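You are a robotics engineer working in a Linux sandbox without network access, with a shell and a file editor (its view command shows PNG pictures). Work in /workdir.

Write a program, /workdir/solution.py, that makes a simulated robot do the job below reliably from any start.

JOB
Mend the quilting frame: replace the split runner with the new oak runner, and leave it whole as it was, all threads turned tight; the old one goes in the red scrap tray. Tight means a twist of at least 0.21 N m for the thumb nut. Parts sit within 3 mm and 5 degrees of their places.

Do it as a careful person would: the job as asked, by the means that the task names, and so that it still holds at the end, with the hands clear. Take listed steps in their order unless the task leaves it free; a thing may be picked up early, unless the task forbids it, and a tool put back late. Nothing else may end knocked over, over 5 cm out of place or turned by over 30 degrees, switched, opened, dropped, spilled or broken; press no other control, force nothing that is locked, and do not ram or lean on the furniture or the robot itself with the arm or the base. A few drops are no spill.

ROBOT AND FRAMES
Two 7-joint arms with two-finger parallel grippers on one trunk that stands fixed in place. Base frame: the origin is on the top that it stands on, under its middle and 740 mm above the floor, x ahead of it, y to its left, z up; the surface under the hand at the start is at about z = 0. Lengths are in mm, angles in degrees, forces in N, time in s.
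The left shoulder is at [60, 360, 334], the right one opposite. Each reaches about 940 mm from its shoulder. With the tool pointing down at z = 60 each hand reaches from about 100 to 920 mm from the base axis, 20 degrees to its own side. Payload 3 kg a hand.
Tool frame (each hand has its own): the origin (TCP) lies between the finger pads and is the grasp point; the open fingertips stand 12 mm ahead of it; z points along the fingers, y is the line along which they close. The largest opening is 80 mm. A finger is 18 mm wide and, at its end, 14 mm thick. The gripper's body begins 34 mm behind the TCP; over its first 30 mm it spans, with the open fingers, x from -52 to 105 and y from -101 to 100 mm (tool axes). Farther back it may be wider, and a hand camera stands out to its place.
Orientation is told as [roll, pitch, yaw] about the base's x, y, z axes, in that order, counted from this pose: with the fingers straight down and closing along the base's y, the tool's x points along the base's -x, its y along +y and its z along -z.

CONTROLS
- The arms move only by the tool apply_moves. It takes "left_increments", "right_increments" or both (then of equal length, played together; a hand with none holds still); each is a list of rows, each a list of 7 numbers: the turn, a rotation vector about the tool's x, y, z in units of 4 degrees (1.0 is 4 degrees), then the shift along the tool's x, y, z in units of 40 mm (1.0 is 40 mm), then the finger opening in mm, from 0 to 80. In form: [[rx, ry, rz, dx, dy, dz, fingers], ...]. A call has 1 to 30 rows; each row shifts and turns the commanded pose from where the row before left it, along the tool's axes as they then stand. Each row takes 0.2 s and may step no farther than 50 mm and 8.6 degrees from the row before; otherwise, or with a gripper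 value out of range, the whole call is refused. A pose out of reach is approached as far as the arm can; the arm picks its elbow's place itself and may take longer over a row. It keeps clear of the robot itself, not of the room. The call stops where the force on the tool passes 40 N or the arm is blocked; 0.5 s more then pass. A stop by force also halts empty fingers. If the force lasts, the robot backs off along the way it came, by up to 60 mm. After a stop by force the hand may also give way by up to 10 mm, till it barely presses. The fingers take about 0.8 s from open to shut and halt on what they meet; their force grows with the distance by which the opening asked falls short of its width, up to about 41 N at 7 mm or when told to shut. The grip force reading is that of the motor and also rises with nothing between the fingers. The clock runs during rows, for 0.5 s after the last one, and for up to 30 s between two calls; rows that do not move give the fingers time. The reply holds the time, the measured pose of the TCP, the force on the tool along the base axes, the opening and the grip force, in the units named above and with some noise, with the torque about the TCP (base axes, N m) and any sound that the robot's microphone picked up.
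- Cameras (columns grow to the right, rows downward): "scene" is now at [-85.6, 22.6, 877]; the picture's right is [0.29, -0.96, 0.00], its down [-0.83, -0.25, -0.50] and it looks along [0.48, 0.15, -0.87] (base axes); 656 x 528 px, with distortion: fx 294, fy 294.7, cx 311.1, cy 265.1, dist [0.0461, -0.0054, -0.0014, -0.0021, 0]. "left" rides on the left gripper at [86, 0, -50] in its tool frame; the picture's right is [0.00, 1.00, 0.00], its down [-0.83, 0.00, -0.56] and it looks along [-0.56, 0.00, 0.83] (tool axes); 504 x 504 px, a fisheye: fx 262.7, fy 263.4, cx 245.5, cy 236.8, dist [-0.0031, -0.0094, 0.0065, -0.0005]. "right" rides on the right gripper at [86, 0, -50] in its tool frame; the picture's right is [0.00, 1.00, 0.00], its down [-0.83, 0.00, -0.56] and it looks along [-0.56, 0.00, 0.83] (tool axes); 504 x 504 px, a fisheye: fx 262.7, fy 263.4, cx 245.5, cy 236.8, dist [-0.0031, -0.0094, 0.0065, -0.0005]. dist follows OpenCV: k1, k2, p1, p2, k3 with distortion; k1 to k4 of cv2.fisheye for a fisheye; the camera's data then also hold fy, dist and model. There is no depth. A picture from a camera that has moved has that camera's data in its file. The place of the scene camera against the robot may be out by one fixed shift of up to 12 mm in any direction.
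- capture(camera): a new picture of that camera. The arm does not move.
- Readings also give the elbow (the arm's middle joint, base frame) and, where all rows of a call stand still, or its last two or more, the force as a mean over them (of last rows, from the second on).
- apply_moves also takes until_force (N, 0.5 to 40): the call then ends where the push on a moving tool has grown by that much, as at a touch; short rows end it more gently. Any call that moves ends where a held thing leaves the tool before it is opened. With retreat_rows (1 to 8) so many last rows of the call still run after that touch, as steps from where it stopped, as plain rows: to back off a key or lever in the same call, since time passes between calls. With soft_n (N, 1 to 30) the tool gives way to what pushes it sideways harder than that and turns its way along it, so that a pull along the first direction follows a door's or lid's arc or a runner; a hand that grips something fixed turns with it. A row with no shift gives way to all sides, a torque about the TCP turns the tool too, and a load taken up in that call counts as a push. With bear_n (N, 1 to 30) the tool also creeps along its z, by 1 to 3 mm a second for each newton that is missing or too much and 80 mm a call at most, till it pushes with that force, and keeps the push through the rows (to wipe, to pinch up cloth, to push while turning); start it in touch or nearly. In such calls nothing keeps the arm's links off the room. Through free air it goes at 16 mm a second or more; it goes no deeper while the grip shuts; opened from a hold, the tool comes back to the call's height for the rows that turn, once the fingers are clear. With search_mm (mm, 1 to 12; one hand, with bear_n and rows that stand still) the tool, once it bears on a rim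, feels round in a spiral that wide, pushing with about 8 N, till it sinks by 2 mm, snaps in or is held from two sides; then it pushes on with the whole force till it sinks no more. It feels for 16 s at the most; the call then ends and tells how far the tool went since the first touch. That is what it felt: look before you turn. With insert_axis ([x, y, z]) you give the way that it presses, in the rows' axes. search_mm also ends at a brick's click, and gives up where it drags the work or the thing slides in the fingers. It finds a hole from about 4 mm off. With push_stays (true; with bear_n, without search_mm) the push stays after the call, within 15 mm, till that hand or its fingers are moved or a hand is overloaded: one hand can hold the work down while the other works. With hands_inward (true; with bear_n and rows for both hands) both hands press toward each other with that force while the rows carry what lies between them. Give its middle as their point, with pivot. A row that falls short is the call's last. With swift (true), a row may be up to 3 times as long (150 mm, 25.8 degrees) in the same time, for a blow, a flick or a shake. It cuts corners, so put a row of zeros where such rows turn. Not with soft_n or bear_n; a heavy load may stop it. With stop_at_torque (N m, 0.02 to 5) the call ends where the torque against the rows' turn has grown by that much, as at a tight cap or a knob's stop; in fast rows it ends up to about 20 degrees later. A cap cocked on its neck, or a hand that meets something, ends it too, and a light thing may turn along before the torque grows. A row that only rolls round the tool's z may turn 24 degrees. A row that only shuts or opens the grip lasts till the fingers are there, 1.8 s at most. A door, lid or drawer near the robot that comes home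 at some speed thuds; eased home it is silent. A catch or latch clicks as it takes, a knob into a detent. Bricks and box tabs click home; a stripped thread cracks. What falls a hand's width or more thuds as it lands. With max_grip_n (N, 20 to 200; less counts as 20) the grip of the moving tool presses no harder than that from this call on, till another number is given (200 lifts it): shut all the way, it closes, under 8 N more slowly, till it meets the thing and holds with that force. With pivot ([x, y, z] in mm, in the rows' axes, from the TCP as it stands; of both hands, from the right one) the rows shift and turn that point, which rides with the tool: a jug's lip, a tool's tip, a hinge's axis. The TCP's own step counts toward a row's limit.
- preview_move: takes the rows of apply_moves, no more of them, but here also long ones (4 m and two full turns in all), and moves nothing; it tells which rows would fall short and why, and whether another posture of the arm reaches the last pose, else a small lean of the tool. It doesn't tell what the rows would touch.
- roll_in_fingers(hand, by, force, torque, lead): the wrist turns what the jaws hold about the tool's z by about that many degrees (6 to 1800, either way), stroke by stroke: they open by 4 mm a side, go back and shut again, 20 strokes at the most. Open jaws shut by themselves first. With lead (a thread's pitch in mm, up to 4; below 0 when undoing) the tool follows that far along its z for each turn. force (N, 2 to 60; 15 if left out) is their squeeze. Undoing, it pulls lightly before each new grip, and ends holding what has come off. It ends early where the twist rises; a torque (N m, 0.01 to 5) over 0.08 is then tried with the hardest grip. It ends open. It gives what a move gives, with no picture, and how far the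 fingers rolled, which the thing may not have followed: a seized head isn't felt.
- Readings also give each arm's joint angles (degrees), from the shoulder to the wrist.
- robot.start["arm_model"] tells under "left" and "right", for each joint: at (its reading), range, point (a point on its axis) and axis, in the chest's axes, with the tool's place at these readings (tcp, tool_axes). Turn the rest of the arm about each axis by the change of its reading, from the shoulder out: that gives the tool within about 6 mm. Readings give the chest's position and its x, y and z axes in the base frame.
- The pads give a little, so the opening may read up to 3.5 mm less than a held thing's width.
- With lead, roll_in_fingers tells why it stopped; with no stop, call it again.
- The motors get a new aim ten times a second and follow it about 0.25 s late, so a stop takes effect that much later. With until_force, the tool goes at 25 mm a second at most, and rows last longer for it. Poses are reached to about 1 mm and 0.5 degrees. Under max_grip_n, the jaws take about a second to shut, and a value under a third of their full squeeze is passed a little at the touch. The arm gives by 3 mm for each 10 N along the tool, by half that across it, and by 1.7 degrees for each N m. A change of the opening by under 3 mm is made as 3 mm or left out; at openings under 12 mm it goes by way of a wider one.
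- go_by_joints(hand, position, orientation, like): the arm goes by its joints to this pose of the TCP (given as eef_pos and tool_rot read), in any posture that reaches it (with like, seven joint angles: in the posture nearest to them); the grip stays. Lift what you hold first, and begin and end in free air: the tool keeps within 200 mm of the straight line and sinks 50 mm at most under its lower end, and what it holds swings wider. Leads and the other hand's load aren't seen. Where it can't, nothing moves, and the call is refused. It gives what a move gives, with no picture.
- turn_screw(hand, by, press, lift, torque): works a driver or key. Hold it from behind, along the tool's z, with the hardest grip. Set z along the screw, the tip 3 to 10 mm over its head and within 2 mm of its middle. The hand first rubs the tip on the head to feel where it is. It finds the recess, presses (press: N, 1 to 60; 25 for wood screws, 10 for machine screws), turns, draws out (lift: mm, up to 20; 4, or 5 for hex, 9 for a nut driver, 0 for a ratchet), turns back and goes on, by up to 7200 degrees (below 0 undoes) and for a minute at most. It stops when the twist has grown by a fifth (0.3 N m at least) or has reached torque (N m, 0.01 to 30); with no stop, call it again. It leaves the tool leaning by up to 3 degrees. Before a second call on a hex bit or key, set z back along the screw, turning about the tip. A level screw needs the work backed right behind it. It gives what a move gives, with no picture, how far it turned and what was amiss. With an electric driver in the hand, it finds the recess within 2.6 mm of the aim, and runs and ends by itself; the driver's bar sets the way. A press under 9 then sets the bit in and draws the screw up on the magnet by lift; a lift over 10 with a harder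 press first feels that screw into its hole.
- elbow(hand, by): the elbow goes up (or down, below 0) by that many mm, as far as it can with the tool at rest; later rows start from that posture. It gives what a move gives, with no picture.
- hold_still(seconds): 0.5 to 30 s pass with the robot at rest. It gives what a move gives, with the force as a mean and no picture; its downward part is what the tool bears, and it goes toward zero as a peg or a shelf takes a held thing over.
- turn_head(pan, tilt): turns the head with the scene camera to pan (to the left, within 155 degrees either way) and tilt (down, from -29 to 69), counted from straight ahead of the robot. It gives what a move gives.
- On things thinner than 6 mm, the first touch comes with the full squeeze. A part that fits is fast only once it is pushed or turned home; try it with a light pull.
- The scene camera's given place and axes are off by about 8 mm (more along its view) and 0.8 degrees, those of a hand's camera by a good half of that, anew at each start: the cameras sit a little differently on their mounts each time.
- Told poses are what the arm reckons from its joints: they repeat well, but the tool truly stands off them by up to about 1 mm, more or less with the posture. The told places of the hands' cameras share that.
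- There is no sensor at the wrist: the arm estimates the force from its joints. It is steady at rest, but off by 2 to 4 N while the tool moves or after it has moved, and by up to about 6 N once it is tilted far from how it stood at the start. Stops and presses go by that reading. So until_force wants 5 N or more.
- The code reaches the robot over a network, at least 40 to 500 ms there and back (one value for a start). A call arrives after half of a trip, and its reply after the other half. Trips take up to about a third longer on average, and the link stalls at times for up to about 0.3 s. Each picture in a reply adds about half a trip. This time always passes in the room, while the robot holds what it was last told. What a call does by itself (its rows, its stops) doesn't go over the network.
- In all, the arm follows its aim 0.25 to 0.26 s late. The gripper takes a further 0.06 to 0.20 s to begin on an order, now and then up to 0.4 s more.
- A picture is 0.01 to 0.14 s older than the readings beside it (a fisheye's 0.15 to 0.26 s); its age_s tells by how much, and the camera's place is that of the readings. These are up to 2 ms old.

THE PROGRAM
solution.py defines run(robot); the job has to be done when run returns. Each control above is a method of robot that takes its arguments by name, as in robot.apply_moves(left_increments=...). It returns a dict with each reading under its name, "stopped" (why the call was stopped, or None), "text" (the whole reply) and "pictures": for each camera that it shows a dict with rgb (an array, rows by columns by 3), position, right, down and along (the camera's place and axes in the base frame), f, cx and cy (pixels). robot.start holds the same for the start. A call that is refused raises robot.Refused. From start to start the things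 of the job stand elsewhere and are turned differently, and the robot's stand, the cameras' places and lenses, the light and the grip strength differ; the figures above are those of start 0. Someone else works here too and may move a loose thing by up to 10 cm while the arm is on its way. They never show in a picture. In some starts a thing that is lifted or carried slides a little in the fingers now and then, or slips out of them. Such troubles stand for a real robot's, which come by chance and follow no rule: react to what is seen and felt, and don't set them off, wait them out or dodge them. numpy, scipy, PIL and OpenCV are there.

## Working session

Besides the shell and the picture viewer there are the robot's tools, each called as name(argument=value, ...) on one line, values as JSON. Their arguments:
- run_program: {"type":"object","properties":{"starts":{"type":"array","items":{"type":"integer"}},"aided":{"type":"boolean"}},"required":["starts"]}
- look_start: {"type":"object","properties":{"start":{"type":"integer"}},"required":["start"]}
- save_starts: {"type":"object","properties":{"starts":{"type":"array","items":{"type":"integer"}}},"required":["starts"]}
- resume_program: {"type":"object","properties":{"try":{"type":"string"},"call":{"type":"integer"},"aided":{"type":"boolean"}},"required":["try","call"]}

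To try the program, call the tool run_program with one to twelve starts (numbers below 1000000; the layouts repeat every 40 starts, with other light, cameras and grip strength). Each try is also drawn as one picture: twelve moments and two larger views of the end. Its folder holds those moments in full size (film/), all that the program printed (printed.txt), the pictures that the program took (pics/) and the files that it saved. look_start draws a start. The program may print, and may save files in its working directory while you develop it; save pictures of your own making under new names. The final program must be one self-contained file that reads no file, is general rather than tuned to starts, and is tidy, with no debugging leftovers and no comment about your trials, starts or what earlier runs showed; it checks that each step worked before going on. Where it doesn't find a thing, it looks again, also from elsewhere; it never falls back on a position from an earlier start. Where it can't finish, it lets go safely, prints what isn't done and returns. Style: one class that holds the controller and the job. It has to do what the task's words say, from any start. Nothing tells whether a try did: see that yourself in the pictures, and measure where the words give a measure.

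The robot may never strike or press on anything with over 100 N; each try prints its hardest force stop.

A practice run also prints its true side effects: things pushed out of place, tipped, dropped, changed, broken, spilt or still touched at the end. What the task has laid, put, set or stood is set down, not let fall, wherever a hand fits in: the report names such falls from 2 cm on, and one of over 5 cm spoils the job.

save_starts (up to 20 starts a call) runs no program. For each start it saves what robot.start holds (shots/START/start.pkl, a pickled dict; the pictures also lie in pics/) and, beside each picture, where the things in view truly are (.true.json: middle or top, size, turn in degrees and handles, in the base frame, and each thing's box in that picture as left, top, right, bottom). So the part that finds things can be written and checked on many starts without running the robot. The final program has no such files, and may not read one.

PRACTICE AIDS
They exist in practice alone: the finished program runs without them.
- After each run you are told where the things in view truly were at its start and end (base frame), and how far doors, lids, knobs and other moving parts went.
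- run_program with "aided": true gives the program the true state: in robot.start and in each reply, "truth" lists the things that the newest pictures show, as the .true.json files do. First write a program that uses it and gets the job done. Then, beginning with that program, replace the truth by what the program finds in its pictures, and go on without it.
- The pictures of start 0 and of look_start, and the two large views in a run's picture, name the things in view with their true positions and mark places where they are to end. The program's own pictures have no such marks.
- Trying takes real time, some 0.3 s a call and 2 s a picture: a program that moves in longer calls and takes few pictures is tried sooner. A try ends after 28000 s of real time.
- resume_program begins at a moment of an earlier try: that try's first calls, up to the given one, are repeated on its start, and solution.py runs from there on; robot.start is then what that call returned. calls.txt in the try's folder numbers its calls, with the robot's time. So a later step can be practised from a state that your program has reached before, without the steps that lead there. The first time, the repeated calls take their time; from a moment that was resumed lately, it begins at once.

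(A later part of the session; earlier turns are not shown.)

```bash
cd /workdir/dev; ls; cat build.sh; cat src/c_debug.py; wc -l src/*
```

```text
0_plan.png
16_plan.png
17_plan.png
20_plan.png
base.py
base2.py
build.sh
cal006.npy
cam.py
ed.py
edit1.py
geo.py
geo2.py
leaf.png
m.png
m2.png
m_a.png
m_b.png
mont.py
out.png
p0.txt
p1.txt
rp.py
shotsheet.py
src
src_v1
src_v2
t1.py
t2.py
t_cal.py
t_dims.py
t_ground.py
t_plan.py
t_scene.py
truth.py
viz.py
x_dither.py
#!/bin/bash
cd /workdir/dev
if [ "$1" = final ]; then cat src/a_vision.py src/b_job.py > ../solution.py; else cat src/a_vision.py src/b_job.py src/c_debug.py > ../solution.py; fi
python3 -m py_compile ../solution.py && rm -rf ../__pycache__ && wc -l ../solution.py


# ======== debug wrapper (development only)
import pickle as _pk, traceback as _tb, time as _tm
np.set_printoptions(precision=2, suppress=True, linewidth=220)
_LOG = dict(calls=[], looks=[])
_depth = [0]
_TR = []
_print = print
def print(*a):
    _TR.append(' '.join(map(str, a)))
    if a and isinstance(a[0], str) and (a[0].startswith(('Setback', 'Not done', 'The frame', 'Traceback', 'REFUSED')) or ' holds ' in a[0]): _print(*a)
def _p(T): return 'None' if T is None else '(%.1f %.1f %.1f y%.1f)' % (*T[:3, 3], heading(T))
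def _s(a):
    if isinstance(a, np.ndarray) and a.shape == (4, 4): return _p(a)
    if isinstance(a, SimpleNamespace):
        if hasattr(a, 'name'): return a.name
        if hasattr(a, 'image'): return 'view'
        if hasattr(a, 'score'): return 'fit%s s%.2f n%.0f d%.2f' % (_p(a.pose), a.score, a.support, a.doubt[:2].max())
        if hasattr(a, 'cost'): return '%s %s c%.1f' % (a.hand, _p(a.tool), a.cost)
        return 'ns'
    if isinstance(a, (float, np.floating)): return '%.2f' % a
    if isinstance(a, (list, tuple)): return '[' + ','.join(_s(x) for x in a[:4]) + ']'
    if callable(a): return 'f'
    return str(a)
def _wrap(name, extra=None, enter=False):
    old = getattr(FrameMender, name)
    def new(self, *a, **k):
        pre = '%7.1f #%-4d' % (self.state['time_s'], len(_LOG['calls'])) + ' ' * _depth[0]
        if enter: print(pre + '>' + name, *[_s(x) for x in a])
        _depth[0] += 1
        try: r = old(self, *a, **k)
        finally: _depth[0] -= 1
        pre = '%7.1f #%-4d' % (self.state['time_s'], len(_LOG['calls'])) + ' ' * _depth[0]
        print(pre + name, *([] if enter else [_s(x) for x in a if not isinstance(x, list)]), '->', _s(r), extra(self, r, *a) if extra else '')
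        return r
    setattr(FrameMender, name, new)
def _hand(self, r, h, *a): return '%s F%s w%.1f' % (_p(self.tool(h)), self.state[h + '_contact_force'], self.state[h + '_grip_width'])
for _n in 'transfer calibrate sight survey slide put_on lay_down take tighten find_lost'.split(): _wrap(_n, enter=True)
for _n in 'recognise see_mounted sits plan_slides see_loose redness held_twist'.split(): _wrap(_n)
_wrap('see_frame', lambda s, r, *a: _p(s.stand))
_wrap('studs', lambda s, r, *a: difference(s.stand, r))
_wrap('keep_spot', lambda s, r, t: _p(t.spot))
_wrap('follow', lambda s, r, v, t: '%s looks %s' % (difference(pose(yaw=round(heading(t.grip) / 180) * 180), t.grip), difference(pose(yaw=round(heading(t.looks) / 180) * 180), t.looks)))
_wrap('settle', lambda s, r, h, t: difference(s.tool(h), t))
_wrap('touch_down', _hand); _wrap('unscrew', _hand); _wrap('let_go', _hand)
_wrap('stroke', lambda s, r, h, *a: _hand(s, r, h) + ' g%.0f T%.2f q%.0f' % (s.state[h + '_grasp_force'], s.state[h + '_ft_torque'][2], s.state[h + '_joint angles'][6]))
_oc = FrameMender.call
def _call(self, name, **k):
    try: r = _oc(self, name, **k)
    except Exception as e:
        print('REFUSED', name, {a: b for a, b in k.items() if 'incr' not in a}, e); raise
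    d = dict(r)
    if d.get('pictures'): d['pictures'] = {c: {**p, 'rgb': cv2.imencode('.png', p['rgb'])[1]} for c, p in d['pictures'].items()}
    snap = dict(stand=self.stand, corr=dict(self.correction), mount=dict(self.mount), maps=None,
                parts=[{a: b for a, b in vars(t).items() if a != 'form'} for t in self.parts]) if name == 'capture' else None
    _LOG['calls'].append((name, k, d, snap))
    snd = [l for l in r.get('text', '').split('\n') if 'sound' in l.lower() or 'heard' in l.lower()]
    if (r.get('stopped') and 'until_force' not in k) or snd: print('%7.1f #%-4d  !!' % (self.state['time_s'], len(_LOG['calls'])), name, r.get('stopped'), snd)
    return r
FrameMender.call = _call
def run(robot):
    _LOG['start'] = dict(robot.start); m = FrameMender(robot)
    try: m.work()
    except Exception: print(_tb.format_exc())
    _LOG['maps'] = None if m.maps is None else vars(m.maps)
    _pk.dump(_LOG, open('log.pkl', 'wb'))
    print('END', m.state['time_s'], 'calls', len(_LOG['calls']), 'corr', m.correction)
    open('trace.txt', 'w').write('\n'.join(_TR) + '\n')
  361 src/a_vision.py
 1031 src/b_job.py
   69 src/c_debug.py
 1461 total
```

```bash
cd /workdir/dev; cat src/a_vision.py
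```

```text
"""Mends the quilting frame: exchanges its split runner for the new oak one.

Lengths are in mm and angles in degrees. A pose is a 4 x 4 matrix. A part's origin is the middle
of its underside, with x along its length. A hand's origin is the TCP, with z up the wrist, y along
the closing line of the fingers and the camera on the side of -x.
"""
from itertools import product
from types import SimpleNamespace

import cv2
import numpy as np
from scipy.spatial.transform import Rotation

SIDES = (1, -1)
STUD_X, STUD_Y = 125.0, 78.0
FOOT_TOP, RUNNER_TOP, STRETCHER_TOP, STUD_TOP = 50.0, 68.0, 82.0, 96.0


# ---------------------------------------------------------------- poses

def pose(x=0.0, y=0.0, z=0.0, yaw=0.0, pitch=0.0, roll=0.0):
    matrix = np.eye(4)
    matrix[:3, :3] = Rotation.from_euler('xyz', [roll, pitch, yaw], degrees=True).as_matrix()
    matrix[:3, 3] = x, y, z
    return matrix


def nudge(change):
    """The pose of a shift and a rotation vector, given as six numbers."""
    matrix = np.eye(4)
    matrix[:3, :3] = cv2.Rodrigues(np.radians(np.asarray(change[3:6], float)))[0]
    matrix[:3, 3] = change[:3]
    return matrix


def difference(first, second):
    """The six numbers of the nudge that takes the first pose to the second."""
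    step = np.linalg.inv(first) @ second
    return np.r_[step[:3, 3], Rotation.from_matrix(step[:3, :3]).as_rotvec(degrees=True)]


def carry(matrix, points):
    return np.asarray(points, float) @ matrix[:3, :3].T + matrix[:3, 3]


def heading(matrix):
    return np.degrees(np.arctan2(matrix[1, 0], matrix[0, 0]))


def wrap(angle, period=360.0):
    return (angle + period / 2) % period - period / 2


def unit(vectors):
    return vectors / (np.linalg.norm(vectors, axis=-1, keepdims=True) + 1e-9)


# ---------------------------------------------------------------- shapes
# An edge sample is a row: point (0:3), tangent (3:6), direction across the edge (6:9), whether
# that side is known to be the brighter one (9), distance to the next like edge (10), weight (11).

def line(start, end, across, bright=0, grain=14.0, weight=1.0):
    start, end = np.array(start, float), np.array(end, float)
    count = max(3, int(np.linalg.norm(end - start) / 5))
    points = start + np.outer((np.arange(count) + 0.5) / count, end - start)
    return np.c_[points, np.tile([*unit(end - start), *across, bright, grain, weight], (count, 1))]


def ring(x, y, z, radius, bright=0, weight=1.0, count=14):
    angle = np.arange(count) * 2 * np.pi / count
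    out = np.c_[np.cos(angle), np.sin(angle), np.zeros(count)]
    return np.c_[[x, y, z] + radius * out, np.cross([0, 0, 1], out), out,
                 np.tile([bright, 2 * radius, weight], (count, 1))]


def rectangle(half_x, half_y, z, x=0.0, **style):
    sides = [line([x - half_x, s * half_y, z], [x + half_x, s * half_y, z], [0, -s, 0], **style) for s in SIDES]
    ends = [line([x + s * half_x, -half_y, z], [x + s * half_x, half_y, z], [-s, 0, 0], **style) for s in SIDES]
    return np.vstack(sides + ends)


def solid(half_x, half_y, bottom, top, x=0.0, y=0.0, round_=False):
    """An upright box or cylinder."""
    return SimpleNamespace(middle=np.array([x, y, (bottom + top) / 2]), round=round_,
                           half=np.array([half_x, half_y, (top - bottom) / 2]))


def shape(edges, solids):
    return SimpleNamespace(edges=np.vstack(edges), solids=solids, half=solids[0].half, height=2 * solids[0].half[2])


def runner_shape(whole):
    edges = [rectangle(150, 15, 18, weight=0.4), rectangle(150, 15, 0, weight=0.2),
             rectangle(100, 10, 18.2, bright=1, grain=10.0)]
    edges += [ring(s * STUD_X, 0, 18, 4.8, bright=1) for s in SIDES]
    edges += [line([-98, s * (6 + t), 18.2], [98, s * (6 + t), 18.2], [0, s * t, 0], 1, 2.0, 0.4)
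              for s in SIDES for t in SIDES]
    if whole:
        edges += [ring(30.67 * k, 0, 18.2, 1.7, bright=1, weight=0.6, count=8) for k in range(-3, 4)]
    return shape(edges, [solid(150, 15, 0, 18)])


def stand_shape():
    edges = [line([-107, s * 14.7, 28], [107, s * 14.7, 28], [0, s, 0], weight=0.5) for s in SIDES]
    solids = [solid(107, 14.7, 10, 28)]
    for s in SIDES:
        edges.append(rectangle(17.5, 112, 0, s * STUD_X, weight=0.3))
        edges += [line([s * x, -96, FOOT_TOP], [s * x, 96, FOOT_TOP], [1, 0, 0], weight=0.5) for x in (107.5, 142.5)]
        solids += [solid(17.5, 96, 0, FOOT_TOP, s * STUD_X), solid(17.5, 112, 0, 36, s * STUD_X)]
        for t in SIDES:
            edges.append(ring(s * STUD_X, t * STUD_Y, STUD_TOP - 0.5, 3.5, weight=1.5, count=10))
            solids.append(solid(4, 4, FOOT_TOP, STUD_TOP - 1, s * STUD_X, t * STUD_Y, True))
    return shape(edges, solids)


STAND = stand_shape()
RUNNER = runner_shape(True)
SPLIT_RUNNER = runner_shape(False)
STRETCHER = shape([rectangle(112, 14, 14, bright=1), rectangle(112, 14, 0, weight=0.3)]
                  + [ring(x, 0, 14, 4.7, bright=1, weight=1.5) for x in (-78, -26, 26, 78)], [solid(112, 14, 0, 14)])
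NUT = shape([ring(0, 0, 16, 13.7, count=24), ring(0, 0, 16, 4.3, bright=1)], [solid(13.7, 13.7, 0, 16, round_=True)])
TRAY = shape([rectangle(172.5, 45, 22), rectangle(172.5, 45, 0, weight=0.5)], [solid(172.5, 45, 0, 22)])


def hand_solids(opening):
    """What of a hand stands in its own camera's view."""
    solids = [solid(44, 105, 33, 100, 8)]
    for s in SIDES:
        solids += [solid(12, 12, -14, 14, 0, s * (opening / 2 + 10)), solid(14, 24, 8, 40, 0, s * (opening / 2 + 26))]
    return solids


# ---------------------------------------------------------------- pictures

def project(view, points, camera=None):
    camera = view.camera if camera is None else camera
    x, y, z = np.moveaxis((points - camera[:3, 3]) @ camera[:3, :3], -1, 0)
    lens = view.lens
    k = lens['dist']
    if lens['model'] == 'fisheye':
        radius = np.hypot(x, y) + 1e-9
        angle = np.arctan2(radius, z)
        scale = angle * np.polyval([k[3], k[2], k[1], k[0], 1], angle ** 2) / radius
        u, v = x * scale, y * scale
    else:
        a, b = x / np.maximum(z, 1.0), y / np.maximum(z, 1.0)
        r2 = np.minimum(a * a + b * b, 3.0)
        scale = np.polyval([k[4], k[1], k[0], 1], r2)
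        u = a * scale + 2 * k[2] * a * b + k[3] * (r2 + 2 * a * a)
        v = b * scale + 2 * k[3] * a * b + k[2] * (r2 + 2 * b * b)
    return np.stack([lens['f'] * u + lens['cx'], lens['fy'] * v + lens['cy']], -1)


def view_of(picture, correction):
    told = np.eye(4)
    told[:3] = np.c_[picture['right'], picture['down'], picture['along'], picture['position']]
    image = cv2.GaussianBlur(picture['rgb'].astype(np.float32), (0, 0), 0.6)
    usable = np.zeros(image.shape[:2], np.uint8)
    usable[3:-3, 3:-3] = 1
    if picture['model'] == 'fisheye':
        v, u = np.indices(usable.shape)
        usable[np.hypot(u - picture['cx'], v - picture['cy']) > 1.08 * picture['f']] = 0
    return SimpleNamespace(lens=picture, image=image, usable=usable, told=told, camera=told @ nudge(correction),
                           blocks=[])


def sample(image, pixels, mode=cv2.INTER_LINEAR):
    return cv2.remap(image, pixels.astype(np.float32), None, mode)


def hidden(eye, points, matrix, solids, margin):
    """Which points have one of the solids between them and the eye."""
    inverse = np.linalg.inv(matrix)
    local = carry(inverse, points)
    ray = carry(inverse, eye) - local
    ray[np.abs(ray) < 1e-6] = 1e-6
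    blocked = np.zeros(len(points), bool)
    for body in solids:
        start, half = local - body.middle, body.half + margin
        first, second = (-half - start) / ray, (half - start) / ray
        enter = np.minimum(first, second).max(1).clip(0)
        leave = np.maximum(first, second).min(1).clip(None, 1)
        hit = enter < leave
        if body.round:
            nearest = np.clip(-(start * ray)[:, :2].sum(1) / (ray[:, :2] ** 2).sum(1), enter, leave)
            hit &= np.linalg.norm((start + nearest[:, None] * ray)[:, :2], axis=1) < half[0]
        blocked |= hit
    return blocked


def outline(form, eye):
    """A shape's edges, with the flanks of its cylinders as seen from the eye."""
    edges = [form.edges]
    for body in form.solids:
        if body.round:
            side = unit(np.cross(eye - body.middle, [0, 0, 1]))
            reach = [0, 0, body.half[2] - 1]
            for s in SIDES:
                flank = body.middle + s * body.half[0] * side
                edges += [line(flank - reach, flank + reach, s * side, 0, 2 * body.half[0], 1.5)]
    return np.vstack(edges)


def moved(matrix, edges):
    return np.c_[carry(matrix, edges[:, :3]), edges[:, 3:6] @ matrix[:3, :3].T,
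                 edges[:, 6:9] @ matrix[:3, :3].T, edges[:, 9:]]


def seen_edges(view, model, where):
    """The edges of a model, a list of (shape, pose), that the view can show; in the model's axes."""
    eye = view.camera[:3, 3]
    placed = [(form, where @ seat) for form, seat in model]
    found = []
    for index, (form, matrix) in enumerate(placed):
        edges = outline(form, carry(np.linalg.inv(matrix), eye))
        points = carry(matrix, edges[:, :3])
        blocked = sample(view.usable, project(view, points)[None], cv2.INTER_NEAREST)[0] == 0
        for other, (other_form, other_matrix) in enumerate(placed):
            blocked |= hidden(eye, points, other_matrix, other_form.solids, -0.3 if other == index else 0.8)
        for solids, other_matrix in view.blocks:
            blocked |= hidden(eye, points, other_matrix, solids, 0.8)
        found.append(moved(model[index][1], edges[~blocked]))
    return np.vstack(found)


def match(view, model, where, reach):
    """Looks across each edge, up to reach away, for where the picture has it."""
    edges = seen_edges(view, model, where)
    world = moved(where, edges)
    pixels = project(view, world[:, :3])
    tangent = unit(project(view, world[:, :3] + 0.2 * world[:, 3:6]) - pixels)
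    normal = tangent[:, ::-1] * [1, -1]
    across = ((project(view, world[:, :3] + 0.2 * world[:, 6:9]) - pixels) * normal).sum(1) / 0.2
    normal *= np.sign(across)[:, None]
    scale = view.lens['f'] / np.linalg.norm(world[:, :3] - view.camera[:3, 3], axis=1)
    window = np.clip(reach * scale, 1.5, 14.0)
    keep = np.abs(across) * edges[:, 10] > np.maximum(2.2, 1.2 * window)
    edges, pixels, tangent, normal, window = (a[keep] for a in (edges, pixels, tangent, normal, window))
    found = SimpleNamespace(view=view, points=edges[:, :3], normal=normal, pixels=pixels, window=window,
                            due=edges[:, 11], weight=edges[:, 11])
    if not keep.any():
        return found
    steps = np.arange(-2 * int(window.max() + 2), 2 * int(window.max() + 2) + 1) / 2
    track = pixels[:, None] + steps[:, None] * normal[:, None]
    spread = np.clip(edges[:, 10] * scale[keep] / 12, 0.3, 1.5)[:, None, None] * tangent[:, None]
    profile = sum(sample(view.image, track + k * spread, cv2.INTER_CUBIC) for k in (-1, 0, 1)) / 3
    slope, steps = profile[:, 2:] - profile[:, :-2], steps[1:-1]
    strength = np.where(edges[:, 9:10] > 0, slope.mean(2).clip(0), np.sqrt((slope ** 2).mean(2)))
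    peak = (strength[:, 1:-1] >= strength[:, :-2]) & (strength[:, 1:-1] > strength[:, 2:])
    contrast = strength / (profile[:, 1:-1].mean(2).clip(0) + 25)
    nearness = (1 - (steps[1:-1] / (window[:, None] + 0.75)) ** 2).clip(0)
    merit = peak * np.sqrt(contrast[:, 1:-1]) * nearness
    rows, best = np.arange(len(edges)), merit.argmax(1) + 1
    before, at, after = (strength[rows, best + k] for k in (-1, 0, 1))
    offset = steps[best] + 0.25 * np.clip((after - before) / (2 * at - before - after + 1e-6), -1, 1)
    found.pixels = pixels + offset[:, None] * normal
    found.weight = edges[:, 11] * (merit.max(1) > 0) * np.clip((contrast[rows, best] - 0.015) / 0.06, 0, 1)
    return found


def solve(matches, where, prior, spread, correction=None):
    """Robust least squares for the pose that the matches show, and for the camera's correction if given."""
    def misfit(values):
        matrix = where @ nudge(values)
        cameras = [m.view.camera if correction is None else m.view.told @ nudge(values[6:]) for m in matches]
        return np.concatenate([((project(m.view, carry(matrix, m.points), camera) - m.pixels) * m.normal).sum(1)
                               for m, camera in zip(matches, cameras)])

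    weight, due, window = (np.concatenate([getattr(m, key) for m in matches]) for key in ('weight', 'due', 'window'))
    values = np.zeros(6) if correction is None else np.r_[np.zeros(6), correction]
    bias = np.r_[difference(prior, where), np.zeros(len(values) - 6)]
    stiffness = 1 / np.r_[spread, [6, 6, 6, 1, 1, 1]][:len(values)] ** 2
    errors = misfit(values)
    jacobian = np.array([(misfit(values + 0.01 * e) - errors) / 0.01 for e in np.eye(len(values))]).T
    for tolerance in (2.0, 1.0, 0.5, 0.3, 0.2, 0.2):
        trust = weight / (1 + (errors / (tolerance * window)) ** 2)
        normal_matrix = (jacobian.T * trust) @ jacobian + np.diag(stiffness)
        values = values - np.linalg.solve(normal_matrix, jacobian.T @ (trust * errors) + stiffness * (bias + values))
        errors = misfit(values)
    agreeing = (weight / (1 + (errors / 0.9) ** 4)).sum()
    return SimpleNamespace(pose=where @ nudge(values), correction=values[6:], score=agreeing / (due.sum() + 3),
                           support=agreeing, doubt=np.sqrt(np.diag(np.linalg.inv(normal_matrix))))


def fit(views, model, start, spread, reaches=(4, 4, 2, 2, 1, 1), prior=None):
    """Draws a model's pose onto the edges in the views; spread is how far each of its six numbers may go."""
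    result = SimpleNamespace(pose=start)
    for reach in reaches:
        matches = [match(view, model, result.pose, reach) for view in views]
        result = solve(matches, result.pose, start if prior is None else prior, spread)
    return result


def plan_view(view, middle, half, cell, z):
    """The picture as seen from straight above at height z, rows along y and columns along x; and where it is known."""
    axis = np.arange(-half, half + 1) * cell
    points = np.stack([*np.meshgrid(middle[0] + axis, middle[1] + axis), np.full((len(axis),) * 2, float(z))], -1)
    pixels = project(view, points)
    known = sample(view.usable, pixels, cv2.INTER_NEAREST) > 0
    for solids, matrix in view.blocks:
        coarse = points[::4, ::4]
        blocked = hidden(view.camera[:3, 3], coarse.reshape(-1, 3), matrix, solids, 1.0).reshape(coarse.shape[:2])
        known &= ~np.kron(blocked, np.ones((4, 4), bool))[:len(axis), :len(axis)]
    scale = view.lens['f'] / np.linalg.norm(view.camera[:3, 3] - [*middle[:2], z])
    image = cv2.GaussianBlur(view.image, (0, 0), max(0.1, 0.4 * cell * scale - 0.3))
    return sample(image, pixels), known


def edge_channels(image, known):
    """Per cell, the way in which it gets brighter, and the doubled angle of its colour edge."""
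    level = np.log(cv2.GaussianBlur(image, (0, 0), 0.7) + 25)
    dx, dy = cv2.Sobel(level, cv2.CV_32F, 1, 0) / 8, cv2.Sobel(level, cv2.CV_32F, 0, 1) / 8
    bright = np.dstack([dx.mean(2), dy.mean(2)])
    bright /= np.sqrt((bright ** 2).sum(2, keepdims=True) + 0.07 ** 2)
    doubled = np.dstack([(dx * dx - dy * dy).mean(2), (2 * dx * dy).mean(2)])
    doubled /= (dx * dx + dy * dy).mean(2, keepdims=True) + 0.05 ** 2
    return np.dstack([bright, doubled]) * known[..., None]


def search(view, model, middle, radius, yaws, cell, count=3):
    """The likeliest level poses of a model within radius of middle, at middle's height."""
    overhead = []
    for form, seat in model:
        edges = moved(seat, form.edges)
        edges = edges[(edges[:, 10] >= 1.5 * cell) & (edges[:, 11] >= 0.4)]
        for other_form, other_seat in model:
            edges = edges[~hidden(np.array([0, 0, 1e5]), edges[:, :3], other_seat, other_form.solids, -0.3)]
        overhead.append(edges)
    edges = np.vstack(overhead)
    border, half = int(np.linalg.norm(edges[:, :2], axis=1).max() / cell + 2), int(radius / cell)
    levels, level_of = np.unique(edges[:, 2].round(), return_inverse=True)
    channels = [edge_channels(*plan_view(view, middle, half + border, cell, middle[2] + z)) for z in levels]
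    size = cv2.getOptimalDFTSize(2 * (half + border) + 1)
    padding = ((0, size - len(channels[0])),) * 2
    spectra = {(level, k): cv2.dft(np.pad(channels[level][..., k].astype(np.float32), padding))
               for level in range(len(levels)) for k in range(4)}
    best = np.full((2 * half + 1,) * 2, -np.inf)
    best_yaw = np.zeros_like(best)
    for yaw in yaws:
        turned = moved(pose(yaw=yaw), edges)
        column, row = (np.round(turned[:, :2] / cell).astype(int) + border).T
        nx, ny, signed = turned[:, 6], turned[:, 7], turned[:, 9]
        wanted = np.c_[nx * signed, ny * signed, (nx * nx - ny * ny) * (1 - signed), 2 * nx * ny * (1 - signed)]
        total = np.zeros((size, size), np.float32)
        for (level, k), spectrum in spectra.items():
            amount = wanted[:, k] * turned[:, 11] * (level_of == level)
            if amount.any():
                kernel = np.zeros((size, size), np.float32)
                np.add.at(kernel, (row, column), amount)
                total += cv2.mulSpectrums(spectrum, cv2.dft(kernel), 0, conjB=True)
        score = cv2.idft(total, flags=cv2.DFT_REAL_OUTPUT | cv2.DFT_SCALE)[:len(best), :len(best)]
        best_yaw[score > best] = yaw
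        best = np.maximum(best, score)
    found = []
    rows, columns = np.indices(best.shape)
    for _ in range(count):
        row, column = np.unravel_index(best.argmax(), best.shape)
        found.append(pose(middle[0] + (column - half) * cell, middle[1] + (row - half) * cell, middle[2],
                          best_yaw[row, column]))
        best[np.hypot(rows - row, columns - column) * cell < 15] = -np.inf
    return found
```

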